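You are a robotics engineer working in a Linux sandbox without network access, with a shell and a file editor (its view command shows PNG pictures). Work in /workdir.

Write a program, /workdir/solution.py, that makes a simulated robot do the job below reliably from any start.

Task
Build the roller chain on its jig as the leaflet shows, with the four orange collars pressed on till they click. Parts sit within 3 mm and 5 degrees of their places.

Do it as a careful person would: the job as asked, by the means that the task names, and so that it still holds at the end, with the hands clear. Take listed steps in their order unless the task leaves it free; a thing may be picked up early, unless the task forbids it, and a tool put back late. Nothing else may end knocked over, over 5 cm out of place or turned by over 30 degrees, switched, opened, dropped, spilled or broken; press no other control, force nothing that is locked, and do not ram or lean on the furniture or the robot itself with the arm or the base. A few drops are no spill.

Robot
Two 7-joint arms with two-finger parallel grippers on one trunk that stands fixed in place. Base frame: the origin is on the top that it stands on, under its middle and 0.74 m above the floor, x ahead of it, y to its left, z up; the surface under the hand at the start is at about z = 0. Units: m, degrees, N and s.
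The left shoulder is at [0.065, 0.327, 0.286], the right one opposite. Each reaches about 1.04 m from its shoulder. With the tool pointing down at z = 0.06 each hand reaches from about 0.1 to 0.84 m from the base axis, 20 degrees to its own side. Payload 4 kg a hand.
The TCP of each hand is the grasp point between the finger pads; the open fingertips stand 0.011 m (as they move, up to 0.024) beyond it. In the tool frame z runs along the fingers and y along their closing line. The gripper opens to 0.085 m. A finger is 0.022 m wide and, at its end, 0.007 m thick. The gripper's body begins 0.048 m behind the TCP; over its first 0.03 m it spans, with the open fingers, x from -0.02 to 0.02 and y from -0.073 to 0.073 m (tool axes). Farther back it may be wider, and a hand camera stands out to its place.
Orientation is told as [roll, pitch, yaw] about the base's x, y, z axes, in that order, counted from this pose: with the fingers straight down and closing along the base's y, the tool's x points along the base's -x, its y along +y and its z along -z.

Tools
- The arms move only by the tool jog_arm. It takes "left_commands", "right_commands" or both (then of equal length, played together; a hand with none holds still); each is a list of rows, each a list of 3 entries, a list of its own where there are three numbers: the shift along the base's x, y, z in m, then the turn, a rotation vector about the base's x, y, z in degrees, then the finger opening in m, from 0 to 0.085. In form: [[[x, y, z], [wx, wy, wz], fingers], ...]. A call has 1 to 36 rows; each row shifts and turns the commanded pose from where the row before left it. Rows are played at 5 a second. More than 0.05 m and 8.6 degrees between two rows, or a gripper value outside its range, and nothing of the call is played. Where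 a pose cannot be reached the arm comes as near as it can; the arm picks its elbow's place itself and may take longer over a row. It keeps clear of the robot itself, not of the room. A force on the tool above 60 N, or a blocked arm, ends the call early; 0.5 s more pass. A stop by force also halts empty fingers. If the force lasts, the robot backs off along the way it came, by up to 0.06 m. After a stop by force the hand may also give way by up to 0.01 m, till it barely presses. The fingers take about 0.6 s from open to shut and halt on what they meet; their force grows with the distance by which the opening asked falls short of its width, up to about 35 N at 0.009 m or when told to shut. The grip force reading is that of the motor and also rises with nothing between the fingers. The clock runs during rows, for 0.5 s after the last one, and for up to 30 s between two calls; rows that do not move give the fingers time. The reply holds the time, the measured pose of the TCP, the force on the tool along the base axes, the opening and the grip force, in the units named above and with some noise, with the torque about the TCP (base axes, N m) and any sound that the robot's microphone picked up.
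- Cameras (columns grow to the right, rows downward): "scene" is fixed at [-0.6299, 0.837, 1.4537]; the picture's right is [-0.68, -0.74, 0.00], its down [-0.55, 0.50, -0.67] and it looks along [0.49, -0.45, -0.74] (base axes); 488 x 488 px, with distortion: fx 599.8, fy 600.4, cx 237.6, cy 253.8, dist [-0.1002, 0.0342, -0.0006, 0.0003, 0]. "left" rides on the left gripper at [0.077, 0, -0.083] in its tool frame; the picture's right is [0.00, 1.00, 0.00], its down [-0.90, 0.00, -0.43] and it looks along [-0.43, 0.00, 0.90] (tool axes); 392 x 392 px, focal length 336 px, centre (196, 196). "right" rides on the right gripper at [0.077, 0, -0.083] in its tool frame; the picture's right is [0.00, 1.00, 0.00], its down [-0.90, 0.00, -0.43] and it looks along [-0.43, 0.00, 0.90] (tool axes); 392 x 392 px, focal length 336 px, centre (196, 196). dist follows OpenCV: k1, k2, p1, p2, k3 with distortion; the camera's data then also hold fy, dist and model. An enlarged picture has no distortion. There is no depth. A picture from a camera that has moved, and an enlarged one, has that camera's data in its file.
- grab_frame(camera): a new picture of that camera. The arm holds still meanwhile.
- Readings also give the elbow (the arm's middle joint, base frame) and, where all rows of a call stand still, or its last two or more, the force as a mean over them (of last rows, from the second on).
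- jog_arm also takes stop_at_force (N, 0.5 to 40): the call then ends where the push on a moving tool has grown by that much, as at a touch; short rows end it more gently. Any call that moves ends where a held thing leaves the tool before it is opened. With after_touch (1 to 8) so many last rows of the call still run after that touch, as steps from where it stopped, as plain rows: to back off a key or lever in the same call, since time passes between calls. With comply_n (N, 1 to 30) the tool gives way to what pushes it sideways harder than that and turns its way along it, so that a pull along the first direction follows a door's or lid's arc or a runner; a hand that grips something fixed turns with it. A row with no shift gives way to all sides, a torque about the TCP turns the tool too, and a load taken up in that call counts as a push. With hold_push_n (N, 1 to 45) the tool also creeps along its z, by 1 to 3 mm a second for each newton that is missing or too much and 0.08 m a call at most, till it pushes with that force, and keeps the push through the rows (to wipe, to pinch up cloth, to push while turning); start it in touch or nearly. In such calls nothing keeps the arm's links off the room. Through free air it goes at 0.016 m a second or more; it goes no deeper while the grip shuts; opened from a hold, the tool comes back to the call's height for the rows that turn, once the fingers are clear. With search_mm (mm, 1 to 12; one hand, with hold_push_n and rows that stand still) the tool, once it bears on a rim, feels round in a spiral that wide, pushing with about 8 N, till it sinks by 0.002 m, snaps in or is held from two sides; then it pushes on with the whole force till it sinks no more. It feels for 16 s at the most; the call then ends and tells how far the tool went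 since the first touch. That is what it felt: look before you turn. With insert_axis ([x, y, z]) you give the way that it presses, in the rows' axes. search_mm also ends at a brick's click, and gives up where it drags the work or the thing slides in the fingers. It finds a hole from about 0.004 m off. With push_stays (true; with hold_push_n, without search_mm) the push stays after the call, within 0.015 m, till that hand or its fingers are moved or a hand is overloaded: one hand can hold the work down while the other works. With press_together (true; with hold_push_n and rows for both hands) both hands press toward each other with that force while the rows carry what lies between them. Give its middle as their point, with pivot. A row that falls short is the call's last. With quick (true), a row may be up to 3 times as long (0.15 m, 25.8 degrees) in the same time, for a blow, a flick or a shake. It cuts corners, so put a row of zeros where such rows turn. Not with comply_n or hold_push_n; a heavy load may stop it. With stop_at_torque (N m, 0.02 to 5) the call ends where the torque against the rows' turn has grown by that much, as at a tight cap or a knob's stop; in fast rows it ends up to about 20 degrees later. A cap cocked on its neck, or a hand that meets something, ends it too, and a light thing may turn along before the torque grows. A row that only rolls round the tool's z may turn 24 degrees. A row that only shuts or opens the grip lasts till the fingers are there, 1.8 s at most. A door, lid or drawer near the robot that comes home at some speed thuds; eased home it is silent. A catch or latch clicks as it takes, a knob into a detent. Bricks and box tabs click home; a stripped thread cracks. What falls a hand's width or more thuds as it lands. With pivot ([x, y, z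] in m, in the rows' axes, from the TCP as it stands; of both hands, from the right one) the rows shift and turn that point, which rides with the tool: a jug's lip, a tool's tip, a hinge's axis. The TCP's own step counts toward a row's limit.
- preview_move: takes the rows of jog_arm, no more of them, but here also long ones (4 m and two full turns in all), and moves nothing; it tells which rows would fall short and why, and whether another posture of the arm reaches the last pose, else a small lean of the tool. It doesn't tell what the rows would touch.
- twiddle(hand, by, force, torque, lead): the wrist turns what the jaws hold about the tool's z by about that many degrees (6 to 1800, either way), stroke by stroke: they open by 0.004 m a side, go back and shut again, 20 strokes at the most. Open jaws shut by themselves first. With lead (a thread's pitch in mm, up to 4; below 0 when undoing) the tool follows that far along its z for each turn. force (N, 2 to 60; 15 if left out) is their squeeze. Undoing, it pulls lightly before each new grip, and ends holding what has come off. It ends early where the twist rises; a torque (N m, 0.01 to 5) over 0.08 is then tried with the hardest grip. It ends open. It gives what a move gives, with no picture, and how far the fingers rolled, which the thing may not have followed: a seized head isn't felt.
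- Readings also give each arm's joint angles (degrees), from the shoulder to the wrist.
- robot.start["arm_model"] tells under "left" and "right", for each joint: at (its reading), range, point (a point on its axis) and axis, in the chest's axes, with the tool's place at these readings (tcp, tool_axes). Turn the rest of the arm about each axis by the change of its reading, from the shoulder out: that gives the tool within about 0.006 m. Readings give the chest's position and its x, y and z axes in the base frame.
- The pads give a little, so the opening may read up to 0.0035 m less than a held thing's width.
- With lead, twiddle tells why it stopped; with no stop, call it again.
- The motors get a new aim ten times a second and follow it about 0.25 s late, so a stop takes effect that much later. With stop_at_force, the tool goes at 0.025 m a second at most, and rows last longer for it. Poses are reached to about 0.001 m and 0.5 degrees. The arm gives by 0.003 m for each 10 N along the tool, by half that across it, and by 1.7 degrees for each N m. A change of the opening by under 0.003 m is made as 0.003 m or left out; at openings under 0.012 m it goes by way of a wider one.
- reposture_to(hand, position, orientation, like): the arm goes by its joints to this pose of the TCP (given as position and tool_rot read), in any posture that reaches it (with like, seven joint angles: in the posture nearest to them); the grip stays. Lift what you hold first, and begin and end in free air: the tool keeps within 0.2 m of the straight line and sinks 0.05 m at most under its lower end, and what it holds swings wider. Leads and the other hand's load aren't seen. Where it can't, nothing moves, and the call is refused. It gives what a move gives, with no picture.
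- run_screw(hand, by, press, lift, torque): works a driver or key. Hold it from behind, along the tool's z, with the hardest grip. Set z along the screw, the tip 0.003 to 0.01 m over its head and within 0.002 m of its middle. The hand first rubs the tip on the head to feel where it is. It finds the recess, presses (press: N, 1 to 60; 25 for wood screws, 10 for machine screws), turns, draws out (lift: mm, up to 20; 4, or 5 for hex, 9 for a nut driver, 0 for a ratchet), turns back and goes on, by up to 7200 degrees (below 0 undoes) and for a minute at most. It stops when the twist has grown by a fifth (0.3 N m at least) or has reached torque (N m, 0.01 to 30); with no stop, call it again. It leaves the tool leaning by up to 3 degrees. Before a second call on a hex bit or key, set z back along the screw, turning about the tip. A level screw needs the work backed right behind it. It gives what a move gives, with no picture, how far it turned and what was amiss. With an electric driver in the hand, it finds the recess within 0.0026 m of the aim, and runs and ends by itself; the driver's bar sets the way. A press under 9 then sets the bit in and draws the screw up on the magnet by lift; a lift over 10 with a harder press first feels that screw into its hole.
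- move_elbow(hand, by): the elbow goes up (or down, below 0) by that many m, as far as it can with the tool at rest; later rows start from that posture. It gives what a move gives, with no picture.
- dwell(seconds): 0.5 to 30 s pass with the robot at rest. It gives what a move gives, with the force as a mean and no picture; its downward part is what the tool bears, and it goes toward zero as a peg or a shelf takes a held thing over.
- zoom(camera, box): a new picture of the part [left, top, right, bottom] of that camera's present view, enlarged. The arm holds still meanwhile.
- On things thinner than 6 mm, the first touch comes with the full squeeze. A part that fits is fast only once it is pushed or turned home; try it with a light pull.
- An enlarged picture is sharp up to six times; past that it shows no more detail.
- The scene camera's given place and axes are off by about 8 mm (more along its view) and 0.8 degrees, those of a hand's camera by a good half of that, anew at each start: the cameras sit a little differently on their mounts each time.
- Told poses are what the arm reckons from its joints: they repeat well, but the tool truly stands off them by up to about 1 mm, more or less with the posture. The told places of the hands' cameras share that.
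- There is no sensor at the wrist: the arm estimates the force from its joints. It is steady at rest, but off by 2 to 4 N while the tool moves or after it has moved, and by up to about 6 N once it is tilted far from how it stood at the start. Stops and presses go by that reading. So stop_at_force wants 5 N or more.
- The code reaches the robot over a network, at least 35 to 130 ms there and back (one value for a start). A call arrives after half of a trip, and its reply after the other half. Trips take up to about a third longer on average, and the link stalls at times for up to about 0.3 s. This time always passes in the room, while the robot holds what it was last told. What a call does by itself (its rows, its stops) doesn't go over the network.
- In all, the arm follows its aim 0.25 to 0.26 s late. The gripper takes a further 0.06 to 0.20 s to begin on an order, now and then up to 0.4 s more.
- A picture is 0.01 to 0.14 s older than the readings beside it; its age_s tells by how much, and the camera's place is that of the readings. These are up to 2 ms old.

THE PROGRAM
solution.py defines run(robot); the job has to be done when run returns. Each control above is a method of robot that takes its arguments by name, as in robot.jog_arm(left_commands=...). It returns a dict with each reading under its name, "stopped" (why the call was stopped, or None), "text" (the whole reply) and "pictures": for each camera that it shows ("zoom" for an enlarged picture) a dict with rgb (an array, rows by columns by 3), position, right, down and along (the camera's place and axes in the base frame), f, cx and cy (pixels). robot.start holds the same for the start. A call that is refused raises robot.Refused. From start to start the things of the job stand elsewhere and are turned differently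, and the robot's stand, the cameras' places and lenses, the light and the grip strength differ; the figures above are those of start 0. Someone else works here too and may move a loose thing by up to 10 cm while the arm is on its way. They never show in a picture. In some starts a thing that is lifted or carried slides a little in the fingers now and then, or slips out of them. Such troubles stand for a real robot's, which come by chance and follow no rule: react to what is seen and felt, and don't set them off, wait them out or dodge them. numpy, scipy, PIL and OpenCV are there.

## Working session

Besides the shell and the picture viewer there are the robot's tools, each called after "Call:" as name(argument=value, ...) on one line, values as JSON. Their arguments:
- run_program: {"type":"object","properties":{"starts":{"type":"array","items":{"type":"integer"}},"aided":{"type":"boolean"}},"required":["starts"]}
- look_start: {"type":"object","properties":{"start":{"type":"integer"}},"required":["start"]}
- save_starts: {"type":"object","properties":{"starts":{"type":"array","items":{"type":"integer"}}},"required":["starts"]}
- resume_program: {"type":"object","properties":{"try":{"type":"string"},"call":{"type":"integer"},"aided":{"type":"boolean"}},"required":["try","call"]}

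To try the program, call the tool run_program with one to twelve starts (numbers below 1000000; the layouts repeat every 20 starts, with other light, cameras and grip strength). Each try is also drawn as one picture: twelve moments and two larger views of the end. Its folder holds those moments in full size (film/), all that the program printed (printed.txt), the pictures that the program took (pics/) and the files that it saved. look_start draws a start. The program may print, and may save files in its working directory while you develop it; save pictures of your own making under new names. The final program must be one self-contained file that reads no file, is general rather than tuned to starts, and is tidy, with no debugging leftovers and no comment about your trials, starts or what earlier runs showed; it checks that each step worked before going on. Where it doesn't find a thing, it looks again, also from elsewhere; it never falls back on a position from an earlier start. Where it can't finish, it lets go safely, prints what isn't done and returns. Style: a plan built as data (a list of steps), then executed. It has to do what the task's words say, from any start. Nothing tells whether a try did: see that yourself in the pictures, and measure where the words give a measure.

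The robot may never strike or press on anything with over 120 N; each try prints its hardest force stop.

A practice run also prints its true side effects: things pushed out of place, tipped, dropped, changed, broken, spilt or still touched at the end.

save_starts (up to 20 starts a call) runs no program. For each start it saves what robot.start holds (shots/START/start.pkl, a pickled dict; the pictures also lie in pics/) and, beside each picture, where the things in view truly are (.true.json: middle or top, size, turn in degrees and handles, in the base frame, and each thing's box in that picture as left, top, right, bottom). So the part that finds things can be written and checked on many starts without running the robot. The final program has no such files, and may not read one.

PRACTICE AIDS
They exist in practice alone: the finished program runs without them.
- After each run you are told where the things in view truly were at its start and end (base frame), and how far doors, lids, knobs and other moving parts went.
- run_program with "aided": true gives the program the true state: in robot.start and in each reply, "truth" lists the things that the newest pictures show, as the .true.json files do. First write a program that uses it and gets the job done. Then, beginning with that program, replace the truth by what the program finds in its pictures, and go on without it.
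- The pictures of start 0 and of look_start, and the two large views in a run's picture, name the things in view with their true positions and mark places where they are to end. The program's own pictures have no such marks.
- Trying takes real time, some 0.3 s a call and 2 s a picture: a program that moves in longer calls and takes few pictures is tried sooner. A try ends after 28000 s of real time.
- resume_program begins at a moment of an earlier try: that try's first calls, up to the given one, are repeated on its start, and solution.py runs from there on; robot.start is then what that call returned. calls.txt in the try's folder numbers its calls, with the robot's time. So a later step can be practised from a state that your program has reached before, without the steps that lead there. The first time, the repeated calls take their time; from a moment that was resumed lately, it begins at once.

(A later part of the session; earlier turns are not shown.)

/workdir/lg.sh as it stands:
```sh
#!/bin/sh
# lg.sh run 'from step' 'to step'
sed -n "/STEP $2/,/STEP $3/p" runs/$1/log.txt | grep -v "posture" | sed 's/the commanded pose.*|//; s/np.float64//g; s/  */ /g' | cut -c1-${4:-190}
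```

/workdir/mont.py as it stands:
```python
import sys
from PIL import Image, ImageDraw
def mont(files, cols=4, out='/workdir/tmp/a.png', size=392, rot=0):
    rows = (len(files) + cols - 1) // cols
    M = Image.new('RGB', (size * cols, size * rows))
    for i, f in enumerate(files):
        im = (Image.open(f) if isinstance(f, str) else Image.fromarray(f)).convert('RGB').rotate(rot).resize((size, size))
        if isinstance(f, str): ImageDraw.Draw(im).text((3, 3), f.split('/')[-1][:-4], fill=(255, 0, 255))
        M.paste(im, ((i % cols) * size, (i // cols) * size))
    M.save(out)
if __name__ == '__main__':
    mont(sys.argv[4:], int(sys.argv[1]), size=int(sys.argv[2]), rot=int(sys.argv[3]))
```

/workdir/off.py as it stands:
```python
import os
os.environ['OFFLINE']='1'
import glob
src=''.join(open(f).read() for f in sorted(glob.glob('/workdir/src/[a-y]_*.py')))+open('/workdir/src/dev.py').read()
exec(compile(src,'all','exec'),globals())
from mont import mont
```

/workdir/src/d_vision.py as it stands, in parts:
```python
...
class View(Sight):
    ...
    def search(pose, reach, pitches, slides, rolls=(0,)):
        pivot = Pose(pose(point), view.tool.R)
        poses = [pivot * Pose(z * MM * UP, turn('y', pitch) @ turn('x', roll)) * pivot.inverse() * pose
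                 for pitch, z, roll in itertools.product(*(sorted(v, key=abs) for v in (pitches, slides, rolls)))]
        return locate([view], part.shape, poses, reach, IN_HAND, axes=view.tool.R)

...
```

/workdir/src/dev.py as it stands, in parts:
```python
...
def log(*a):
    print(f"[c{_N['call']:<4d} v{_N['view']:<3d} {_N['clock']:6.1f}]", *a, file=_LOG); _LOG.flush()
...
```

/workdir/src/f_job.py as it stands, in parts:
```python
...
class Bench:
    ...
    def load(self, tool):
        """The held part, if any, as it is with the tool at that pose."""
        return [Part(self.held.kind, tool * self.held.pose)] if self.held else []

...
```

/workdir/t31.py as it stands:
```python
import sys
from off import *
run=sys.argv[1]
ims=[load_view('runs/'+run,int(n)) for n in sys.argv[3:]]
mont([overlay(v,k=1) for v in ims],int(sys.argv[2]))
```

```bash
cd /workdir && ./lg.sh 024_start67 'peg 4' 'zzz' 230 | head -70
```

```text
[c365 v130 843.2] STEP peg 4 320
[c365 v130 843.2] grasp 2.6 left <[428.3, 412.6, 64.6] y-165.0 l0.0 r0.0> tilt 0 [0.0, 0.0, 41.0] 15.0 37.0 320
[c367 v131 847.8] pinpoint [427.1, 414.1, 13.4] -0.7 0.85 err[0.1, 0.1, -0.1] tilt 0
[c369 v132 849.7] pinpoint [427.2, 414.1, 13.3] -0.6 0.81 err[0.2, 0.1, -0.2] tilt 0
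[c370 v132 853.3] at [-0.4, 0.3, 0.2] None
[c371 v132 854.7] gripped 14.8 35.2 [-0.4, -1.9, -1.5]
[c372 v132 856.9] seating 1.1 <[269.2, 95.4, 100.4] y-164.5 l0.1 r-0.0>
[c373 v132 863.0] > jog_arm INJECTED drop | [267.8, 95.0, 171.0]
[c373 v132 863.0] RETRY peg 4 the left arm was stopped: INJECTED drop
[c381 v136 869.1] search peg [([207.9, 172.7, 7.6], 91), ([221.8, 157.2, 7.0], 89)] 327
[c383 v137 877.7] identify [207.9, 172.7, 7.6] [((0.74), 92, [208.2, 172.5, 8.5]), ((0.73), 92, [208.4, 172.7, 8.6]), ((0.4), 170, [219.2, 162.1, 39.7])]
[c385 v138 893.3] triangulate 0.77 [208.4, 172.6, 8.1] 90 foot 0.8 err[0.4, -0.4, 0.1] tilt 90
[c385 v138 893.3] grasp 208.5 right <[211.2, 169.5, 26.5] y132.1 l-3.0 r0.0> tilt 90 [0.0, 0.0, 31.0] 15.0 37.0 400
[c388 v139 932.2] pinpoint [208.6, 172.8, 6.9] tilt 91 0.79 err[0.6, -0.2, -1.1] tilt 90
[c390 v140 934.9] pinpoint [208.3, 172.8, 7.2] tilt 90 0.8 err[0.3, -0.2, -0.8] tilt 90
[c391 v140 937.9] at [0.2, 0.4, 0.4] None
[c392 v140 939.5] gripped 14.8 35.5 [0.5, 0.6, 1.4]
[c393 v140 941.8] seating inf None
[c394 v141 941.8] held 0.76 113 moved [-0.3, -0.1, -0.0] [-0. -0. -0.7] blend 0.0 err[-0.4, 0.2, -0.2] tilt 90
[c394 v141 941.8] clearing 58.8 <[381.9, 157.3, 27.6] y120.0 l0.0 r0.0> 190 tilt 87 445
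[c397 v141 980.9] put [0.4, -0.2, 0.3] err[-0.6, -0.2, -0.7] tilt 87
[c401 v142 987.4] identify [380.4, 159.8, 8.3] [((0.76), 92, [381.4, 159.9, 7.3]), ((0.76), 92, [381.4, 159.8, 7.4]), ((0.49), 171, [387.7, 145.1, 45.9])]
[c403 v143 996.9] triangulate 0.73 [381.4, 159.8, 6.9] 91 foot -0.7 err[0.4, -0.2, -0.1] tilt 90
[c403 v143 996.9] grasp 59.4 right <[394.7, 137.3, 25.0] y-59.4 l54.0 r0.0> tilt 91 [0.0, 0.0, 41.0] 15.0 37.0 478
[c405 v143 1029.3] ELBOW <[395.5, 137.0, 134.7] y-59.4 l54.0 r0.0> [ 22. 51. -10. 89. 123. -59. -50.] [0.363, -0.2119, 0.552]
[c407 v144 1030.5] pinpoint [381.6, 160.0, 7.4] tilt 90 0.73 err[0.6, -0.0, 0.4] tilt 90
[c409 v145 1033.2] pinpoint [381.4, 160.0, 7.2] tilt 90 0.75 err[0.4, 0.0, 0.2] tilt 90
[c410 v145 1036.5] at [1.2, -0.3, 0.3] None
[c411 v145 1038.1] gripped 14.8 34.8 [1.3, -0.8, -1.5]
[c412 v145 1040.3] seating 26.7 <[286.3, 101.9, 101.7] y-155.0 l-36.4 r-0.3>
[c413 v145 1046.0] > jog_arm None | right hand out of reach, approached as far as the arm can: row 22 (row 22: joint 6, 7 at its end (1 is at the shoulder); short by 0.006 m and 7.0 degrees) [293.2, 102.2, 171.0]
[c413 v145 1046.0] miss 7.7 <[293.2, 102.2, 171.0] y-149.4 l-31.1 r-0.3> <[286.3, 101.9, 172.7] y-155.0 l-36.4 r-0.3> [77.6, 64.5, 67.4, 57.8, 125.7, -117.3, -175.0]
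[c414 v145 1046.8] > jog_arm None | right hand out of reach, approached as far as the arm can: row 1 (row 1: joint 6, 7 at its end (1 is at the shoulder); short by 0.003 m and 4.0 degrees) [293.2, 101.4, 170.8]
[c414 v145 1046.8] miss 7.1 <[293.2, 101.4, 170.8] y-149.8 l-31.5 r-0.5> <[286.3, 101.9, 172.7] y-155.0 l-36.4 r-0.3> [77.2, 64.6, 67.2, 57.7, 125.5, -117.6, -175.3]
[c415 v145 1047.6] > jog_arm None | right hand out of reach, approached as far as the arm can: row 1 (row 1: joint 6, 7 at its end (1 is at the shoulder); short by 0.007 m and 7.0 degrees) [291.9, 101.0, 170.2]
[c415 v145 1047.6] miss 6.6 <[291.9, 101.0, 170.2] y-150.3 l-31.6 r-0.5> <[286.3, 101.9, 172.7] y-155.0 l-36.4 r-0.3> [77.4, 64.5, 67.3, 58.2, 125.3, -117.5, -175.6]
[c415 v145 1047.6] STRAIGHTEN [77.4, 64.5, 67.3, 58.2, 125.3, -117.5, -175.6]
[c416 v145 1048.4] > jog_arm None | right hand out of reach, approached as far as the arm can: row 1 (row 1: joint 6, 7 at its end (1 is at the shoulder); short by 0.031 m and 0.0 degrees) [291.2, 99.2, 179.9]
[c416 v145 1048.4] RETRY peg 4 the right arm does not come up from the bench
[c418 v145 1050.6] seating 25.8 <[286.3, 101.9, 101.7] y-155.0 l-36.4 r-0.3>
[c418 v145 1050.6] route 4 faults 1.0 25.0 [<[291.9, 101.0, 370.0] y-150.3 l0.0 r0.0>, <[286.3, 101.9, 174.2] y-155.0 l0.0 r0.0>]
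[c419 v145 1053.9] > jog_arm stopped in row 11 (right hand): the force on the tool passed its limit at 67 N (the readings are from after the stop); t | stops so far: 1, the hardest at 67 N [298.7, 98.9, 81.4]
[c419 v145 1053.9] RETRY peg 4 the right arm was stopped: stopped in row 11 (right hand): the force on the tool passed its limit at 67 N (the readings are from after the stop); the commanded pose is now the measured one
[c420 v145 1054.9] > jog_arm None | stops so far: 1, the hardest at 67 N [298.7, 98.9, 81.4]
[c421 v145 1059.3] > jog_arm None | stops so far: 1, the hardest at 67 N [298.4, 99.5, 173.9]
[c421 v145 1059.3] seating 25.8 <[286.3, 101.9, 101.7] y-155.0 l-36.4 r-0.3>
[c422 v145 1061.5] > jog_arm None | right hand out of reach, approached as far as the arm can: row 5 (row 5: joint 6, 7 at its end (1 is at the shoulder); short by 0.003 m and 7.0 degrees) / stops so far: 1, the hardest at 67 N [2
[c422 v145 1061.5] miss 7.3 <[287.7, 101.1, 171.5] y-154.5 l-29.1 r-0.7> <[286.3, 101.9, 172.7] y-155.0 l-36.4 r-0.3> [80.5, 65.0, 74.1, 63.5, 121.0, -117.2, -175.4]
[c423 v145 1062.3] > jog_arm None | right hand out of reach, approached as far as the arm can: row 1 (row 1: joint 6, 7 at its end (1 is at the shoulder); short by 0.002 m and 7.0 degrees) / stops so far: 1, the hardest at 67 N [2
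[c423 v145 1062.3] miss 6.8 <[288.0, 100.2, 171.7] y-154.4 l-29.6 r-0.8> <[286.3, 101.9, 172.7] y-155.0 l-36.4 r-0.3> [80.2, 65.1, 73.9, 63.2, 121.0, -117.5, -175.3]
[c424 v145 1063.1] > jog_arm None | right hand out of reach, approached as far as the arm can: row 1 (row 1: joint 6, 7 at its end (1 is at the shoulder); short by 0.003 m and 7.0 degrees) / stops so far: 1, the hardest at 67 N [2
[c424 v145 1063.1] miss 6.5 <[287.1, 100.0, 171.6] y-153.8 l-30.0 r-0.9> <[286.3, 101.9, 172.7] y-155.0 l-36.4 r-0.3> [80.0, 65.3, 73.6, 62.8, 121.1, -117.9, -175.0]
[c424 v145 1063.1] STRAIGHTEN [80.0, 65.3, 73.6, 62.8, 121.1, -117.9, -175.0]
[c425 v145 1063.9] > jog_arm None | right hand out of reach, approached as far as the arm can: row 1 (row 1: joint 6, 7 at its end (1 is at the shoulder); short by 0.031 m and 0.0 degrees) / stops so far: 1, the hardest at 67 N [2
[c425 v145 1063.9] RETRY peg 4 the right arm does not come up from the bench
[c426 v145 1064.9] > jog_arm None | stops so far: 1, the hardest at 67 N [286.9, 98.2, 180.2]
[c427 v145 1066.1] > jog_arm None | stops so far: 1, the hardest at 67 N [286.9, 98.2, 180.3]
[c427 v145 1066.1] seating 25.8 <[286.3, 101.9, 101.7] y-155.0 l-36.4 r-0.3>
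[c428 v146 1066.1] held 0.79 101 moved [0.2, 0.9, 0.3] [ 0.1 -2.6 -0.1] blend 1.5 err[-1.0, -0.9, 0.0] tilt 4
[c428 v146 1066.1] clearing 70.2 <[399.8, 148.5, 32.9] y-30.0 l42.0 r0.0> 69 tilt 76 515
[c428 v146 1066.1] route 4 faults 1.0 25.0 [<[287.1, 100.0, 370.0] y-153.8 l0.0 r0.0>, <[399.8, 148.5, 175.5] y-30.0 l0.0 r0.0>]
[c429 v146 1101.6] > jog_arm stopped in row 23 (right hand): the force on the tool passed its limit at 75 N (the readings are from after the stop); t | stops so far: 2, the hardest at 75 N [386.2, 142.2, 24.8]
[c429 v146 1101.6] RETRY peg 4 the right arm was stopped: stopped in row 23 (right hand): the force on the tool passed its limit at 75 N (the readings are from after the stop); the commanded pose is now the measured one
[c430 v146 1102.7] > jog_arm None | stops so far: 2, the hardest at 75 N [385.9, 142.4, 24.9]
[c431 v146 1109.0] > jog_arm None | stops so far: 2, the hardest at 75 N [385.4, 142.1, 175.3]
[c431 v146 1109.0] seating 23.4 <[271.2, 112.4, 102.9] y-95.1 l-33.7 r-0.2>
[c432 v147 1109.0] held 0.79 90 moved [-0.3, -0.1, -4.2] [-0.1 55.2 0.2] blend 1.4 err[0.1, 0.3, 0.4] tilt 90
[c432 v147 1109.0] clearing 58.0 <[383.6, 153.7, 24.9] y-60.0 l0.0 r0.0> 191 tilt 89 557
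[c433 v147 1141.3] > jog_arm None | stops so far: 2, the hardest at 75 N [383.4, 153.6, 143.2]
[c434 v147 1143.7] > move_elbow None | stops so far: 2, the hardest at 75 N [383.7, 153.8, 143.6]
```

```bash
cd /workdir && grep -h "out of reach" runs/02[0-4]*/log.txt | sed 's/.*> //' | cut -c1-260 | awk 'NR%3==0' | head -50; grep -c "out of reach" runs/02[2-4]*/log.txt | tr '\n' ' '
```

```text
move_elbow None | right hand out of reach, approached as far as the arm can: row 1 [270.0, 63.9, 127.8]
jog_arm None | left hand out of reach, approached as far as the arm can: row 15 (row 15: the arm would meet the robot's body; short by 0.004 m and 2.0 degrees) [258.9, 172.6, 147.8]
jog_arm None | right hand out of reach, approached as far as the arm can: row 4 (row 4: joint 3, 6 at its end (1 is at the shoulder); short by 0.011 m and 0.0 degrees) [273.3, 118.8, 359.8]
jog_arm None | left hand out of reach, approached as far as the arm can: row 1 (row 1: joint 4 at its end (1 is at the shoulder); short by 0.008 m and 6.0 degrees) [268.4, 343.9, 115.6]
jog_arm None | right hand out of reach, approached as far as the arm can: row 22 (row 22: joint 6, 7 at its end (1 is at the shoulder); short by 0.006 m and 7.0 degrees) [293.2, 102.2, 171.0]
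jog_arm None | right hand out of reach, approached as far as the arm can: row 1 (row 1: joint 6, 7 at its end (1 is at the shoulder); short by 0.031 m and 0.0 degrees) [291.2, 99.2, 179.9]
jog_arm None | right hand out of reach, approached as far as the arm can: row 1 (row 1: joint 6, 7 at its end (1 is at the shoulder); short by 0.003 m and 7.0 degrees) / stops so far: 1, the hardest at 67 N [287.1, 100.0, 171.6]
runs/022_start40/log.txt:0 runs/022_start41/log.txt:0 runs/022_start42/log.txt:1 runs/022_start43/log.txt:0 runs/022_start44/log.txt:0 runs/022_start45/log.txt:0 runs/022_start46/log.txt:0 runs/022_start47/log.txt:0 runs/022_start48/log.txt:0 runs/022_start49/log.txt:0 runs/023_start50/log.txt:0 runs/023_start51/log.txt:0 runs/023_start52/log.txt:0 runs/023_start53/log.txt:0 runs/023_start54/log.txt:0 runs/023_start55/log.txt:0 runs/023_start56/log.txt:0 runs/023_start57/log.txt:0 runs/023_start58/log.txt:0 runs/023_start59/log.txt:3 runs/024_start60/log.txt:0 runs/024_start62/log.txt:1 runs/024_start64/log.txt:0 runs/024_start65/log.txt:1 runs/024_start67/log.txt:8 runs/024_start69/log.txt:1 runs/024_start75/log.txt:0 runs/024_start78/log.txt:0 
```

```bash
cd /workdir && grep -h -B1 -A3 "out of reach" runs/02[2-4]*/log.txt | grep -v posture | sed 's/  */ /g' | cut -c1-250 | head -60; sed -n 410,425p runs/024_start67/calls.txt | cut -c1-200
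```

```text
[c32 v17 56.6] STRAIGHTEN [-109.4, -44.0, -171.4, 60.6, 3.0, 93.7, -153.0]
[c33 v17 58.8] > jog_arm None | right hand out of reach, approached as far as the arm can: row 4 (row 4: joint 3, 6 at its end (1 is at the shoulder); short by 0.011 m and 0.0 degrees) [273.3, 118.8, 359.8]
--
[c299 v109 628.8] support pin 2 0.86 104 [-24.8, -0.4, 66.1] 0.2
[c300 v109 630.9] > jog_arm None | left hand out of reach, approached as far as the arm can: row 2 (row 2: joint 4 at its end (1 is at the shoulder); short by 0.002 m and 7.0 degrees) [267.8, 344.1, 116.5]
[c300 v109 630.9] miss 18.6 <[267.8, 344.1, 116.5] y-165.1 l1.3 r0.3> <[263.3, 343.1, 98.5] y-165.0 l15.5 r0.9> [-2.1, 7.1, 2.5, 144.7, -0.8, 26.8, -9.6]
[c301 v109 632.0] > jog_arm None | left hand out of reach, approached as far as the arm can: row 1 (row 1: joint 4 at its end (1 is at the shoulder); short by 0.009 m and 7.0 degrees) [267.3, 344.0, 115.4]
[c301 v109 632.0] miss 17.4 <[267.3, 344.0, 115.4] y-165.1 l2.2 r0.3> <[263.3, 343.1, 98.5] y-165.0 l15.5 r0.9> [-15.6, 7.5, -12.7, 145.2, 4.1, 25.3, -15.5]
[c302 v109 633.0] > jog_arm None | left hand out of reach, approached as far as the arm can: row 1 (row 1: joint 4 at its end (1 is at the shoulder); short by 0.008 m and 6.0 degrees) [268.4, 343.9, 115.6]
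[c302 v109 633.0] miss 17.9 <[268.4, 343.9, 115.6] y-165.1 l2.2 r0.3> <[263.3, 343.1, 98.5] y-165.0 l15.5 r0.9> [-25.4, 8.3, -23.7, 144.7, 8.1, 25.7, -20.2]
[c302 v109 633.0] RETRY collar 2 the left arm does not reach its place
[c304 v109 635.5] STRAIGHTEN [-25.5, 8.1, -23.8, 144.7, 7.8, 25.9, -19.9]
--
[c34 v17 59.0] STRAIGHTEN [-107.8, -44.1, -167.9, 60.6, 0.6, 93.8, -152.0]
[c35 v17 61.1] > jog_arm None | right hand out of reach, approached as far as the arm can: row 4 (row 4: joint 3, 6 at its end (1 is at the shoulder); short by 0.011 m and 0.0 degrees) [272.6, 119.3, 359.3]
--
[c500 v175 1226.2] > move_elbow None | left hand out of reach, approached as far as the arm can: row 1 [329.9, -580.6, 341.2]
[c500 v175 1226.2] ELBOW <[269.5, 244.0, 114.4] y-135.5 l-0.1 r-0.3> [ 85. 42. 99. 142. 129. -59. -175.] [0.0959, 0.044, 0.5919]
[c502 v176 1227.4] held 0.84 128 moved [0.1, -0.1, 0.8] [0. 0.4 0. ] blend 0.3 err[0.7, 0.5, -1.1] tilt 0
[c503 v177 1227.4] support pin 4 0.9 100 [74.5, 0.5, 65.8] 0.1
--
[c412 v145 1040.3] seating 26.7 <[286.3, 101.9, 101.7] y-155.0 l-36.4 r-0.3>
[c413 v145 1046.0] > jog_arm None | right hand out of reach, approached as far as the arm can: row 22 (row 22: joint 6, 7 at its end (1 is at the shoulder); short by 0.006 m and 7.0 degrees) [293.2, 102.2, 171.0]
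[c413 v145 1046.0] miss 7.7 <[293.2, 102.2, 171.0] y-149.4 l-31.1 r-0.3> <[286.3, 101.9, 172.7] y-155.0 l-36.4 r-0.3> [77.6, 64.5, 67.4, 57.8, 125.7, -117.3, -175.0]
[c414 v145 1046.8] > jog_arm None | right hand out of reach, approached as far as the arm can: row 1 (row 1: joint 6, 7 at its end (1 is at the shoulder); short by 0.003 m and 4.0 degrees) [293.2, 101.4, 170.8]
[c414 v145 1046.8] miss 7.1 <[293.2, 101.4, 170.8] y-149.8 l-31.5 r-0.5> <[286.3, 101.9, 172.7] y-155.0 l-36.4 r-0.3> [77.2, 64.6, 67.2, 57.7, 125.5, -117.6, -175.3]
[c415 v145 1047.6] > jog_arm None | right hand out of reach, approached as far as the arm can: row 1 (row 1: joint 6, 7 at its end (1 is at the shoulder); short by 0.007 m and 7.0 degrees) [291.9, 101.0, 170.2]
[c415 v145 1047.6] miss 6.6 <[291.9, 101.0, 170.2] y-150.3 l-31.6 r-0.5> <[286.3, 101.9, 172.7] y-155.0 l-36.4 r-0.3> [77.4, 64.5, 67.3, 58.2, 125.3, -117.5, -175.6]
[c415 v145 1047.6] STRAIGHTEN [77.4, 64.5, 67.3, 58.2, 125.3, -117.5, -175.6]
[c416 v145 1048.4] > jog_arm None | right hand out of reach, approached as far as the arm can: row 1 (row 1: joint 6, 7 at its end (1 is at the shoulder); short by 0.031 m and 0.0 degrees) [291.2, 99.2, 179.9]
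[c416 v145 1048.4] RETRY peg 4 the right arm does not come up from the bench
[c418 v145 1050.6] seating 25.8 <[286.3, 101.9, 101.7] y-155.0 l-36.4 r-0.3>
[c418 v145 1050.6] route 4 faults 1.0 25.0 [<[291.9, 101.0, 370.0] y-150.3 l0.0 r0.0>, <[286.3, 101.9, 174.2] y-155.0 l0.0 r0.0>]
--
[c421 v145 1059.3] seating 25.8 <[286.3, 101.9, 101.7] y-155.0 l-36.4 r-0.3>
[c422 v145 1061.5] > jog_arm None | right hand out of reach, approached as far as the arm can: row 5 (row 5: joint 6, 7 at its end (1 is at the shoulder); short by 0.003 m and 7.0 degrees) / stops so far: 1, the hardest at 67 N [287.7, 101.1, 171.5]
[c422 v145 1061.5] miss 7.3 <[287.7, 101.1, 171.5] y-154.5 l-29.1 r-0.7> <[286.3, 101.9, 172.7] y-155.0 l-36.4 r-0.3> [80.5, 65.0, 74.1, 63.5, 121.0, -117.2, -175.4]
[c423 v145 1062.3] > jog_arm None | right hand out of reach, approached as far as the arm can: row 1 (row 1: joint 6, 7 at its end (1 is at the shoulder); short by 0.002 m and 7.0 degrees) / stops so far: 1, the hardest at 67 N [288.0, 100.2, 171.7]
[c423 v145 1062.3] miss 6.8 <[288.0, 100.2, 171.7] y-154.4 l-29.6 r-0.8> <[286.3, 101.9, 172.7] y-155.0 l-36.4 r-0.3> [80.2, 65.1, 73.9, 63.2, 121.0, -117.5, -175.3]
[c424 v145 1063.1] > jog_arm None | right hand out of reach, approached as far as the arm can: row 1 (row 1: joint 6, 7 at its end (1 is at the shoulder); short by 0.003 m and 7.0 degrees) / stops so far: 1, the hardest at 67 N [287.1, 100.0, 171.6]
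[c424 v145 1063.1] miss 6.5 <[287.1, 100.0, 171.6] y-153.8 l-30.0 r-0.9> <[286.3, 101.9, 172.7] y-155.0 l-36.4 r-0.3> [80.0, 65.3, 73.6, 62.8, 121.1, -117.9, -175.0]
[c424 v145 1063.1] STRAIGHTEN [80.0, 65.3, 73.6, 62.8, 121.1, -117.9, -175.0]
[c425 v145 1063.9] > jog_arm None | right hand out of reach, approached as far as the arm can: row 1 (row 1: joint 6, 7 at its end (1 is at the shoulder); short by 0.031 m and 0.0 degrees) / stops so far: 1, the hardest at 67 N [286.8, 98.3, 180.5]
[c425 v145 1063.9] RETRY peg 4 the right arm does not come up from the bench
[c426 v145 1064.9] > jog_arm None | stops so far: 1, the hardest at 67 N [286.9, 98.2, 180.2]
[c427 v145 1066.1] > jog_arm None | stops so far: 1, the hardest at 67 N [286.9, 98.2, 180.3]
--
[c148 v60 365.4] route 5 faults 0.0 25.0 [<[256.4, 139.9, 192.0] y-150.0 l25.6 r0.1>, <[220.0, 273.5, 135.0] y90.0 l25.5 r0.0>, <[296.5, 273.5, 135.0] y90.0 l25.5 r0.0>]
[c149 v60 401.9] > jog_arm None | left hand out of reach, approached as far as the arm can: row 17 (row 17: joint 4 at its end (1 is at the shoulder); short by 0.025 m and 3.0 degrees) [243.0, 281.0, 136.6]
[c149 v60 401.9] miss 54.0 <[243.0, 281.0, 136.6] y93.0 l25.5 r0.1> <[296.5, 273.5, 135.0] y90.0 l25.5 r0.0> [-84.9, 41.3, -89.5, 145.0, 28.8, 34.9, 59.9]
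[c151 v60 407.1] ELBOW <[296.6, 273.1, 134.6] y90.1 l25.6 r0.1> [-41. 17. -28. 138. -29. 38. 129.] [0.1462, 0.4128, 0.6889]
410 1033.3 s zoom
411 1036.5 s jog_arm
412 1038.1 s jog_arm
413 1040.3 s jog_arm
414 1046.0 s jog_arm
415 1046.8 s jog_arm
416 1047.6 s jog_arm
417 1048.4 s jog_arm
418 1049.4 s jog_arm
419 1050.6 s jog_arm
420 1053.9 s jog_arm
421 1054.9 s jog_arm
422 1059.3 s jog_arm
423 1061.5 s jog_arm
424 1062.3 s jog_arm
425 1063.1 s jog_arm
```

```bash
cd /workdir && python3 t31.py 024_start78 3 117 119 120
```

```text
(no output)
```

View /workdir/tmp/a.png

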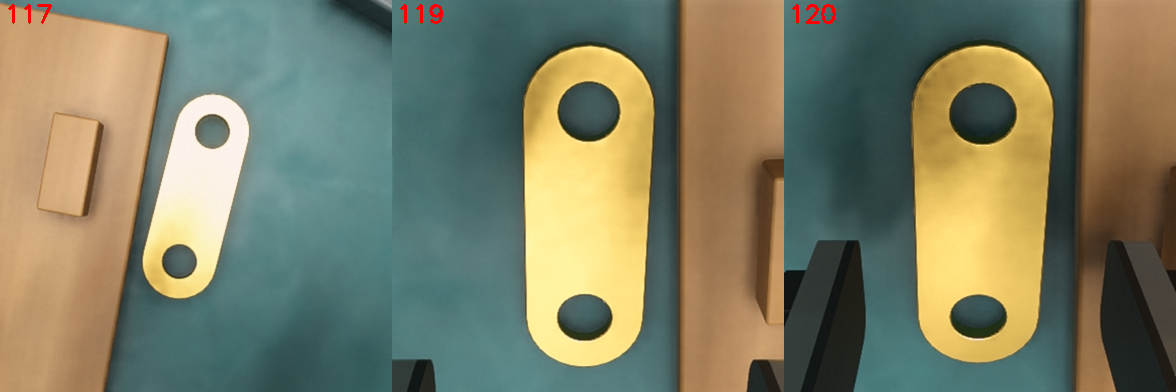

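```bash
cd /workdir && python3 - <<'E'
import json,glob
d=json.load(open(glob.glob('shots/0/pics/*scene.true.json')[0]))
d=d if isinstance(d,list) else d.get('things',d)
for t in d: print({k:v for k,v in t.items() if k in('name','centre','top','size','yaw','turn')})
E
grep -A8 "triangulate.* foot [6-9]\.[0-9]\|triangulate.* foot 1[01]\.[0-9]" runs/02[0-4]*/log.txt | grep "triangulate\|grasp\|gripped\|RETRY" | sed 's/runs.//; s/.log.txt//; s/  */ /g' | cut -c1-170 | head -70
```

```text
{'name': 'chain jig', 'centre': [0.27, 0.12, 0.019], 'size': [0.32, 0.064, 0.039], 'yaw': -90.0}
{'name': 'chain pin', 'centre': [0.403, 0.509, 0.034], 'size': [0.019, 0.019, 0.048], 'yaw': -85.0}
{'name': 'chain pin', 'centre': [0.408, 0.458, 0.034], 'size': [0.019, 0.019, 0.048], 'yaw': -15.0}
{'name': 'chain pin', 'centre': [0.412, 0.406, 0.034], 'size': [0.019, 0.019, 0.048], 'yaw': 55.0}
{'name': 'chain pin', 'centre': [0.417, 0.354, 0.034], 'size': [0.019, 0.019, 0.048], 'yaw': 125.0}
{'name': 'carrier peg', 'centre': [0.467, 0.472, 0.04], 'size': [0.015, 0.015, 0.053], 'yaw': 95.0}
{'name': 'carrier peg', 'centre': [0.473, 0.402, 0.04], 'size': [0.015, 0.015, 0.053], 'yaw': 95.0}
{'name': 'outer plate', 'centre': [0.153, -0.155, 0.022], 'size': [0.078, 0.028, 0.004], 'yaw': -89.0}
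{'name': 'outer plate', 'centre': [0.154, -0.267, 0.022], 'size': [0.078, 0.028, 0.004], 'yaw': -89.0}
{'name': 'outer plate', 'centre': [0.213, -0.154, 0.022], 'size': [0.078, 0.028, 0.004], 'yaw': -89.0}
{'name': 'outer plate', 'centre': [0.214, -0.266, 0.022], 'size': [0.078, 0.028, 0.004], 'yaw': -89.0}
{'name': 'inner link', 'centre': [0.445, -0.002, 0.015], 'size': [0.078, 0.028, 0.031], 'yaw': -116.0}
{'name': 'inner link', 'centre': [0.31, -0.247, 0.015], 'size': [0.078, 0.028, 0.031], 'yaw': -86.0}
{'name': 'inner link', 'centre': [0.418, -0.162, 0.015], 'size': [0.078, 0.028, 0.031], 'yaw': -128.0}
{'name': 'snap collar', 'centre': [0.349, 0.505, 0.015], 'size': [0.02, 0.02, 0.009], 'yaw': 95.0}
{'name': 'snap collar', 'centre': [0.353, 0.453, 0.015], 'size': [0.02, 0.02, 0.009], 'yaw': 95.0}
020_start16:[c105 v47 253.8] triangulate 0.86 [352.4, 617.3, 34.9] 0 foot 10.9 err[-0.6, 0.3, 0.9] tilt 0
020_start16-[c105 v47 253.8] grasp 12.4 left <[309.0, 726.3, 53.4] y150.0 l-9.0 r0.0> tilt 0 [0.0, 0.0, 34.0] 12.0 34.0 168
020_start16-[c111 v49 268.6] gripped 12.0 32.4 [0.1, 0.5, 1.4]
020_start18:[c93 v42 236.0] triangulate 0.85 [312.6, 526.0, 33.5] 0 foot 9.5 err[0.6, 0.0, -0.5] tilt 0
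020_start18-[c93 v42 236.0] grasp 10.8 left <[309.8, 598.6, 53.4] y-60.0 l-6.0 r0.0> tilt 0 [0.0, 0.0, 34.0] 12.0 34.0 227
020_start18-[c99 v44 250.3] gripped 11.9 27.7 [-0.4, -1.1, 3.2]
020_start18:[c133 v56 345.6] triangulate 0.84 [294.0, 580.0, 34.0] 0 foot 9.9 err[0.0, 0.0, -0.0] tilt 0
020_start18-[c133 v56 345.6] grasp 12.8 left <[314.0, 525.2, 53.9] y150.0 l-9.0 r0.0> tilt 0 [0.0, 0.0, 34.0] 12.0 34.0 373
020_start18-[c139 v58 360.1] gripped 11.9 27.8 [2.1, 2.5, 1.6]
020_start21:[c93 v42 232.8] triangulate 0.92 [213.4, 615.4, 33.8] 0 foot 9.8 err[0.4, 0.4, -0.2] tilt 0
020_start21-[c93 v42 232.8] grasp 10.1 left <[235.2, 750.7, 53.6] y-60.0 l-6.0 r0.0> tilt 0 [0.0, 0.0, 34.0] 12.0 34.0 154
020_start21-[c99 v44 248.4] gripped 12.0 29.6 [-2.0, -1.6, 2.7]
020_start21:[c167 v68 400.1] triangulate 0.88 [229.1, 645.2, 33.9] 0 foot 9.9 err[0.1, 0.2, -0.1] tilt 0
020_start21-[c167 v68 400.1] grasp 10.4 left <[230.1, 644.9, 53.9] y165.0 l-6.0 r0.0> tilt 0 [0.0, 0.0, 34.0] 12.0 34.0 220
020_start21-[c173 v70 414.1] gripped 12.0 29.7 [-2.9, 0.4, 3.1]
020_start21:[c515 v196 1315.5] triangulate 0.95 [173.5, 642.2, 15.0] 1 foot 10.4 err[0.5, 0.2, 0.0] tilt 0
020_start21-[c515 v196 1315.5] grasp 8.8 left <[182.5, 765.4, 36.2] y-60.0 l-3.0 r0.0> tilt 0 [0.0, 0.0, 4.5] 20.0 42.0 594
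020_start21-[c521 v198 1331.4] gripped 20.0 30.1 [-1.5, 0.4, 2.0]
020_start23:[c587 v224 1688.0] triangulate 0.87 [194.3, 432.6, 14.6] 1 foot 9.9 err[0.3, -0.4, -0.4] tilt 0
020_start23-[c587 v224 1688.0] grasp 28.1 left <[194.9, 432.9, 38.1] y-150.0 l-18.0 r0.0> tilt 1 [0.0, 0.0, 4.5] 20.0 42.0 1247
020_start23-[c593 v226 1728.0] gripped 19.6 43.0 [0.5, 0.2, 0.7]
020_start26:[c421 v155 924.7] triangulate 0.88 [192.7, 636.1, 13.8] 0 foot 9.2 err[0.7, 0.1, -1.2] tilt 0
020_start26-[c421 v155 924.7] grasp 10.6 left <[195.8, 726.1, 36.4] y-60.0 l-3.0 r0.0> tilt 0 [0.0, 0.0, 4.5] 20.0 42.0 283
020_start26-[c427 v157 939.1] gripped 20.1 27.2 [-0.4, 0.3, 1.2]
020_start28:[c93 v41 243.7] triangulate 0.84 [233.9, 536.6, 33.9] 0 foot 9.9 err[-0.1, 0.6, -0.1] tilt 0
020_start28-[c93 v41 243.7] grasp 10.2 left <[277.9, 709.4, 53.2] y-60.0 l-6.0 r0.0> tilt 0 [0.0, 0.0, 34.0] 12.0 34.0 221
020_start28-[c99 v43 258.4] gripped 11.9 34.9 [-0.2, 0.1, 0.2]
020_start28:[c131 v55 362.2] triangulate 0.83 [259.3, 527.5, 34.4] 0 foot 10.4 err[-0.7, 0.5, 0.4] tilt 0
020_start28-[c131 v55 362.2] grasp 12.4 left <[235.5, 536.6, 53.9] y-180.0 l-9.0 r0.0> tilt 0 [0.0, 0.0, 34.0] 12.0 34.0 377
020_start28-[c137 v57 379.2] gripped 11.9 35.0 [0.0, -0.4, 0.2]
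020_start28:[c380 v147 942.7] triangulate 0.87 [177.8, -45.1, 20.4] 138 foot 9.8 err[-0.2, -0.1, 1.4] tilt 44
020_start28-[c380 v147 942.7] grasp 51.8 right <[141.1, 32.7, 39.6] y-56.4 l15.0 r0.0> tilt 0 [-18.0, 0.0, 2.0] 28.0 44.0 629
020_start28-[c386 v149 967.5] gripped 28.0 34.6 [-1.6, 0.8, 1.0]
020_start28:[c470 v179 1134.6] triangulate 0.84 [177.9, -45.1, 19.4] 136 foot 8.4 err[-0.1, -0.1, 0.4] tilt 44
020_start28-[c470 v179 1134.6] grasp 124.3 left <[177.2, -45.6, 29.6] y-146.7 l6.0 r0.0> tilt 136 [0.0, 0.0, 2.0] 77.5 85.0 672
020_start28-[c479 v181 1162.0] gripped 78.0 34.6 [-1.0, 0.9, 2.9]
020_start30:[c305 v119 1053.7] triangulate 0.92 [197.6, -66.8, 9.7] 1 foot 7.5 err[-0.4, 0.2, -0.3] tilt 0
020_start30-[c305 v119 1053.7] grasp 3.6 left <[197.6, -66.8, 31.9] y97.6 l0.0 r0.0> tilt 1 [0.0, 0.0, 2.0] 28.0 44.0 921
020_start30-[c311 v121 1066.4] gripped 28.0 26.6 [-0.7, -1.9, 0.2]
020_start33:[c92 v42 246.3] triangulate 0.54 [326.5, 398.7, 15.7] 96 foot 7.7 err[2.5, -0.3, -2.3] tilt 94
020_start33-[c92 v42 246.3] grasp 7.5 left <[299.4, 409.8, 53.5] y-150.0 l-3.0 r0.0> tilt 0 [0.0, 0.0, 34.0] 12.0 34.0 134
020_start33-[c98 v44 261.1] gripped 12.2 41.8 [0.1, 0.0, 1.6]
020_start33:[c150 v62 401.8] triangulate 0.65 [244.9, 364.3, 17.0] 95 foot 9.5 err[-0.1, 0.3, -1.0] tilt 94
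020_start33-[c150 v62 401.8] grasp 225.5 left <[244.4, 364.3, 39.2] y-179.4 l-15.0 r0.0> tilt 95 [0.0, 0.0, 22.0] 12.0 21.0 222
020_start33-[c156 v64 427.2] gripped 12.2 42.1 [-0.4, -1.2, 1.1]
021_start33:[c73 v34 975.0] triangulate 0.31 [280.4, 172.6, 19.2] 95 foot 11.6 err[10.4, 127.6, -22.8] tilt 0
021_start33:[c77 v36 993.1] triangulate 0.34 [541.0, 266.3, 21.3] 85 foot 10.4 err[203.0, -149.7, -8.7] tilt 52
021_start33:[c81 v38 1013.6] triangulate 0.36 [338.5, 414.5, 17.7] 86 foot 7.0 err[0.5, -1.5, -12.3] tilt 52
021_start33:[c119 v58 1240.1] triangulate 0.35 [280.6, 144.3, 15.7] 95 foot 7.9 err[10.6, 99.3, -26.3] tilt 0
021_start33-[c128 v64 1294.8] triangulate 0.46 [460.0, -79.4, 10.8] 87 foot 0.5 err[190.0, -24.4, -31.2] tilt 0
021_start33:[c383 v191 2727.5] triangulate 0.5 [337.9, 414.7, 26.7] 61 foot 8.7 err[-0.1, -1.3, -3.3] tilt 52
021_start33-[c383 v191 2727.5] grasp 52.7 left <[336.7, 418.8, 48.6] y-73.4 l15.0 r0.0> tilt 61 [0.0, 0.0, 22.0] 12.0 34.0 1858
021_start33-[c389 v193 2748.4] gripped 12.2 42.2 [1.3, -2.1, 1.4]
022_start40:[c102 v48 375.5] triangulate 0.34 [578.4, 48.3, 18.2] 91 foot 9.2 
022_start40:[c135 v69 713.1] triangulate 0.43 [551.2, -96.9, 15.4] 92 foot 6.6 
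022_start40-[c141 v72 780.4] triangulate 0.42 [551.8, -98.1, 16.1] 84 foot 4.6 
022_start40:[c155 v78 852.9] triangulate 0.86 [416.9, 354.1, 34.2] 0 foot 10.2 
022_start40-[c155 v78 852.9] grasp 8.4 left <[404.2, 510.7, 53.4] y-120.0 l-3.0 r0.0> tilt 0 [0.0, 0.0, 34.0] 12.0 34.0 1244
022_start40-[c161 v80 867.7] gripped 12.1 37.0 [-1.9, -0.6, 0.9]
022_start45:[c72 v38 207.0] triangulate 0.36 [415.9, 475.6, 22.8] 81 foot 10.2 
022_start45:[c81 v44 258.8] triangulate 0.93 [222.4, 696.6, 34.7] 0 foot 10.7 
022_start45-[c81 v44 258.8] grasp 13.1 left <[270.3, 606.3, 53.5] y-60.0 l-6.0 r0.0> tilt 0 [0.0, 0.0, 34.0] 12.0 34.0 314
022_start45-[c87 v46 272.2] gripped 12.1 35.9 [-0.8, -1.3, 2.4]
022_start48:[c313 v115 735.3] triangulate 0.6 [176.6, -48.7, 16.3] 36 foot 6.5 
022_start48-[c313 v115 735.3] grasp 57.7 left <[135.3, 45.8, 37.9] y123.2 l-30.0 r0.0> tilt 0 [0.0, 0.0, 2.0] 28.0 44.0 354
022_start48-[c320 v117 782.5] gripped 28.1 38.8 [-3.0, -2.7, 1.9]
022_start48:[c349 v129 832.0] triangulate 0.92 [169.5, -53.6, 9.5] 1 foot 7.2 
022_start48-[c349 v129 832.0] grasp 26.7 left <[168.3, -51.7, 33.5] y123.2 l-12.0 r0.0> tilt 1 [0.0, 0.0, 2.0] 28.0 44.0 376
022_start48-[c356 v131 849.1] RETRY upper plate 3-4 the fingers met something beside the outer plate
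022_start48-[c358 v131 853.4] grasp 30.9 left <[168.4, -51.3, 33.7] y123.2 l-12.0 r0.0> tilt 0 [0.0, 0.0, 2.0] 28.0 36.0 383
```

```bash
cd /workdir && python3 - <<'E'
import re,glob
for f in sorted(glob.glob('runs/02[2-4]*/log.txt')):
    step=None;out=[]
    for l in open(f):
        m=re.search(r'STEP (.*) \d+$',l)
        if m: step=m[1]
        if not step or 'plate' not in step: continue
        m=re.search(r'grasp ([\d.]+) (\w+) <\[.*?, .*?, (.*?)\] y.*? l(.*?) r.*tilt (\d+) \[(.*?),.*\] ([\d.]+) ([\d.]+)',l)
        if m: out.append(f"\n   {step[:5]} c{float(m[1]):.0f} {m[2][0]} z{float(m[3]):.0f} l{float(m[4]):.0f} t{m[5]} p{float(m[6]):.0f} w{float(m[7]):.0f}")
        m=re.search(r' end \[.*?, .*?, (.*?)\]',l)
        if m: out.append('end'+m[1])
        m=re.search(r'RETRY .* \d-\d (.*)',l)
        if m: out.append('R:'+m[1][-32:] if 'left the tool' not in l else 'R:slip')
    lines=' '.join(out).split('\n')
    print(f[5:16]); print('\n'.join(x for x in lines if x and (re.search(r' l-?[1-9]\d| w78',x) or 'R:' in x)))
E
```

```text
022_start40
   lower c24 r z40 l-12 t0 p0 w28 end1.7 
   upper c47 r z39 l-24 t0 p0 w28 end0.5 
   upper c50 r z37 l-33 t0 p0 w28 end0.6
022_start41
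   lower c33 l z39 l-18 t0 p0 w28 end3.6 
   upper c30 l z40 l-12 t0 p0 w28 end0.8
022_start42
   upper c31 r z39 l-21 t0 p0 w28 R:slip 
   upper c33 r z40 l-21 t1 p0 w28 end0.6
022_start43
   lower c34 r z39 l-21 t0 p0 w28 end3.5 
   upper c53 r z37 l-36 t0 p0 w28 end0.3 
   upper c74 r z36 l-42 t0 p0 w28 end0.3
022_start44
   lower c28 l z35 l0 t0 p0 w78 end0.4 
   lower c43 r z48 l-27 t0 p0 w28 end4.3 
   upper c41 r z38 l-27 t0 p0 w28 end0.2 
   upper c54 r z38 l-36 t0 p0 w28 end0.8
022_start45
   lower c30 l z39 l-18 t0 p0 w28 end1.1 
   upper c30 l z45 l-12 t0 p0 w28 end0.6 
022_start46
   lower c30 l z39 l-18 t0 p0 w28 end3.4 
   upper c31 l z39 l-12 t0 p0 w28 end0.4 
022_start47
   lower c24 l z40 l0 t0 p18 w28 R:slip 
   lower c19 l z37 l15 t18 p0 w28 end0.4 
   lower c38 l z30 l0 t0 p0 w78 end0.5 
   upper c37 r z38 l-24 t0 p0 w28 end0.4 
   upper c60 r z36 l-42 t0 p0 w28 end0.4
022_start48
   lower c33 l z39 l-18 t0 p0 w28 end2.8 
   upper c19 r z40 l0 t0 p0 w28 R:slip 
   upper c58 l z38 l-30 t0 p0 w28 end0.3 
   upper c115 l z25 l0 t36 p0 w78 R: outer plate is not where it was 
   upper c27 l z34 l-12 t1 p0 w28 R:something beside the outer plate 
   upper c31 l z34 l-12 t0 p0 w28 R:something beside the outer plate 
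   upper c42 l z33 l-9 t0 p-18 w28 R:something beside the outer plate 
   upper c44 l z34 l-18 t0 p18 w28 end0.8
022_start49
   lower c28 l z31 l0 t0 p0 w78 R:gers do not hold the outer plate 
   lower c30 r z39 l-18 t0 p0 w28 end3.4 
   lower c32 l z31 l0 t0 p0 w78 end2.0 
   upper c41 r z38 l-27 t0 p0 w28 end0.4 
   upper c54 r z38 l-36 t0 p0 w28 end0.9
023_start50
   lower c12 r z40 l0 t0 p0 w28 R:slip 
   upper c32 r z39 l-15 t0 p0 w28 end0.2 
   upper c52 l z39 l-21 t0 p0 w28 end1.3
023_start51
   upper c40 r z39 l-24 t0 p0 w28 end0.4 
   upper c55 r z37 l-36 t0 p0 w28 end0.4
023_start52
   lower c34 l z31 l0 t0 p0 w78 end0.7 
   upper c37 r z40 l-24 t0 p0 w28 end0.5 
   upper c58 r z37 l-39 t0 p0 w28 end0.5
023_start53
   lower c36 r z39 l-21 t0 p0 w28 end0.7 
   upper c51 r z37 l-33 t0 p0 w28 end1.7 
   upper c69 r z36 l-42 t0 p0 w28 end0.9
023_start54
   lower c40 r z38 l-27 t0 p0 w28 end3.9 
   lower c42 r z37 l-30 t0 p0 w28 end5.3 
   upper c52 r z37 l-33 t0 p0 w28 end0.3 
   upper c54 r z37 l-36 t0 p0 w28 end0.3
023_start55
   lower c38 r z40 l-21 t0 p0 w28 end3.3 
   lower c32 l z31 l0 t0 p0 w78 end-0.2 
   upper c56 r z38 l-30 t0 p0 w28 end0.9 
   upper c49 r z38 l-33 t0 p0 w28 end1.1
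023_start56
   lower c36 l z39 l-21 t0 p0 w28 end3.6 
   upper c51 l z38 l-24 t0 p0 w28 end0.5
023_start57
   upper c55 r z38 l-33 t0 p0 w28 end0.4
023_start58
   lower c34 l z40 l-18 t0 p0 w28 R:slip 
   lower c32 l z39 l-18 t0 p0 w28 end2.2 
   upper c68 l z38 l-36 t0 p0 w28 end0.6
023_start59
   lower c32 l z40 l-18 t0 p0 w28 end2.1 
   upper c32 l z40 l-12 t0 p0 w28 end0.7 
024_start60
   lower c15 l z40 l0 t0 p0 w28 R:t arm was stopped: INJECTED drop 
   lower c20 r z40 l-12 t0 p0 w28 end1.9 
   upper c49 r z39 l-24 t0 p0 w28 end-0.3 
   upper c51 r z38 l-33 t0 p0 w28 end0.4
024_start62
   upper c32 r z40 l-21 t0 p0 w28 end0.0
024_start64
   lower c30 l z31 l0 t0 p0 w78 end0.4 
   lower c43 r z39 l-24 t0 p0 w28 end4.3 
   upper c48 r z38 l-30 t0 p0 w28 R:t arm was stopped: INJECTED drop 
   upper c58 r z37 l-36 t0 p0 w28 end1.0
024_start65
   lower c33 l z45 l-21 t0 p0 w28 end0.6 
   lower c17 r z43 l0 t0 p0 w28 R:slip 
   upper c32 l z45 l-12 t0 p0 w28 end0.2 
024_start67
   lower c37 l z30 l0 t0 p0 w78 end0.5 
   upper c39 r z39 l-24 t0 p0 w28 end-0.2 
   upper c62 r z36 l-42 t0 p0 w28 end0.3
024_start69
   lower c28 r z40 l-18 t0 p0 w28 end3.8 
   lower c34 l z31 l0 t0 p0 w78 end0.5 
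   upper c42 r z38 l-27 t0 p0 w28 end1.0 
   upper c56 r z37 l-36 t0 p0 w28 end0.8
024_start75
   lower c37 l z31 l-3 t0 p0 w78 R:gers do not hold the outer plate 
   lower c58 r z38 l-30 t0 p0 w28 R: outer plate is not where it was 
   lower c54 r z38 l-30 t0 p0 w28 end4.6 
   lower c53 r z38 l-33 t1 p0 w28 R:slip 
   lower c55 r z37 l-36 t1 p0 w28 end7.3 R:the outer plate did not go home end7.3 R:the outer plate did not go home end7.7 R:the outer plate did not go home 
   lower c2 r z24 l0 t0 p0 w28 R:gers do not hold the outer plate 
   upper c44 r z39 l-24 t1 p0 w28 R: outer plate is not where it was R:te is known that an arm can take R:te is known that an arm can take R:te is known that an arm can take R:te is known that an arm can take R:te is known that an arm can take R:te is known that an arm can take R:te is known that an arm can take R:te is known that an arm can take R:te is known that an arm can take R:te is known that an arm can take R:te is known that an arm can take
024_start78
   lower c35 l z40 l-18 t0 p0 w28 end3.3 
   upper c25 r z40 l0 t0 p0 w28 R:t arm was stopped: INJECTED drop 
   upper c24 r z24 l0 t2 p0 w28 R:m does not reach the outer plate 
   upper c20 r z25 l0 t0 p0 w28 R:something beside the outer plate 
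   upper c17 r z25 l0 t0 p0 w28 R:something beside the outer plate 
   upper c21 r z25 l0 t0 p0 w28 R:something beside the outer plate 
   upper c29 r z25 l0 t0 p18 w28 R:m does not reach the outer plate 
   upper c30 r z25 l0 t0 p18 w28 R:something beside the outer plate 
   upper c30 l z26 l-12 t0 p0 w28 R:something beside the outer plate 
   upper c24 l z26 l-12 t0 p0 w28 R:something beside the outer plate 
   upper c39 l z26 l-12 t0 p18 w28 R:something beside the outer plate 
   upper c40 l z26 l-12 t0 p18 w28 R:something beside the outer plate 
   upper c40 l z25 l-6 t0 p-18 w28 R:something beside the outer plate
```

```bash
cd /workdir && sed -n 145,151p runs/024_start75/calls.txt; cat > solution.py <<'E'
import numpy as np
from PIL import Image
def run(robot):
    def show(r): print(r['stopped'], r['left_position'], r['left_opening'], r['left_grasp_force'], r['left_contact_force'], r['left_moment'])
    def pic(n): Image.fromarray(robot.zoom(camera='left', box=[0, 0, 392, 392])['pictures']['zoom']['rgb']).save(f'p{n}.png')
    show(robot.start | {'stopped': None}); pic(0)
    for n, o in enumerate((0.081, 0.0775, 0.074, 0.071, 0.068, 0.064, 0.0)):
        show(robot.jog_arm(left_commands=[[[0, 0, 0], [0, 0, 0], o]] * 3)); pic(n + 1)
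E
```

```text
145 306.0 s zoom
146 308.1 s jog_arm
147 308.1 s zoom
148 310.6 s jog_arm
149 312.1 s jog_arm
150 313.1 s jog_arm
151 315.3 s jog_arm
```

Call:
resume_program(try="024_start75", call=148, aided=true)

```text
start 75: the program ran to its end; ended at 321 s after 15 calls; force stops 0; side effects: ch plate2 is still touched; picture: runs/025_start75/film.png
truly, at the start (base frame, m): chain jig middle [0.22, 0.07, 0.019], turned -90.0 degrees; chain pin middle [0.286, 0.465, 0.034], turned -83.0 degrees; chain pin middle [0.292, 0.414, 0.034], turned -13.0 degrees; chain pin middle [0.298, 0.362, 0.034], turned 57.0 degrees; chain pin middle [0.304, 0.31, 0.034], turned 127.0 degrees; carrier peg middle [0.351, 0.429, 0.04], turned 97.0 degrees; carrier peg middle [0.359, 0.36, 0.04], turned 97.0 degrees; outer plate middle [0.167, -0.233, 0.022], turned -71.0 degrees; outer plate middle [0.224, -0.213, 0.022], turned -71.0 degrees; outer plate middle [0.26, -0.319, 0.022], turned -71.0 degrees; inner link middle [0.348, -0.108, 0.015], turned -93.0 degrees; inner link middle [0.333, -0.34, 0.015], turned -94.0 degrees; inner link middle [0.423, -0.26, 0.015], turned -89.0 degrees; snap collar middle [0.232, 0.459, 0.015], turned 97.0 degrees; snap collar middle [0.238, 0.407, 0.015], turned 97.0 degrees; snap collar middle [0.244, 0.356, 0.015], turned 97.0 degrees
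truly, at the end (base frame, m): chain jig middle [0.22, 0.07, 0.019], turned -90.0 degrees; chain pin middle [0.22, 0.145, 0.042], turned -162.0 degrees; chain pin middle [0.22, 0.095, 0.042], turned -46.0 degrees; chain pin middle [0.22, -0.005, 0.042], turned 53.0 degrees; chain pin middle [0.22, 0.045, 0.042], turned 123.0 degrees; carrier peg middle [0.351, 0.429, 0.04], turned 97.0 degrees; carrier peg middle [0.359, 0.36, 0.04], turned 97.0 degrees; outer plate middle [0.167, -0.233, 0.022], turned -71.0 degrees; outer plate middle [0.203, -0.339, 0.022], turned -71.0 degrees; outer plate middle [0.233, -0.238, 0.022], turned -70.0 degrees; outer plate middle [0.26, -0.319, 0.022], turned -71.0 degrees; inner link middle [0.348, -0.108, 0.015], turned -93.0 degrees; inner link middle [0.333, -0.34, 0.015], turned -94.0 degrees; inner link middle [0.423, -0.26, 0.015], turned -89.0 degrees; snap collar middle [0.232, 0.459, 0.015], turned 97.0 degrees; snap collar middle [0.238, 0.407, 0.015], turned 97.0 degrees
None [0.2234, -0.2132, 0.035] 0.0851 0.1 [0.9, -0.5, 1.3] [-0.01, 0.05, -0.21]
None [0.2234, -0.2132, 0.0351] 0.0812 0.1 [0.8, -0.6, 1.3] [0.02, 0.01, -0.21]
None [0.2234, -0.2132, 0.0351] 0.0783 0.0 [0.9, -0.8, 1.2] [0.04, 0.02, -0.21]
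None [0.2234, -0.2132, 0.0353] 0.0781 12.0 [0.8, -0.7, 1.6] [0.05, 0.02, -0.21]
None [0.2242, -0.2157, 0.0406] 0.0684 3.6 [1.6, -1.6, 6.7] [0.39, -0.06, -0.26]
None [0.2242, -0.2157, 0.0406] 0.0684 2.8 [1.5, -1.5, 6.8] [0.4, -0.06, -0.26]
None [0.2238, -0.2146, 0.0422] 0.0631 4.4 [1.1, 0.0, 10.1] [0.52, -0.02, -0.3]
stopped in row 1 (left hand): the held thing left the tool; the commanded pose is now the measured one [0.2265, -0.2178, 0.0478] 0.0 22.2 [1.6, 0.3, 2.9] [0.19, 0.16, -0.2]
```

```bash
cd /workdir && python3 mont.py 4 392 0 runs/025_start75/p[0-7].png
```

```text
(no output)
```

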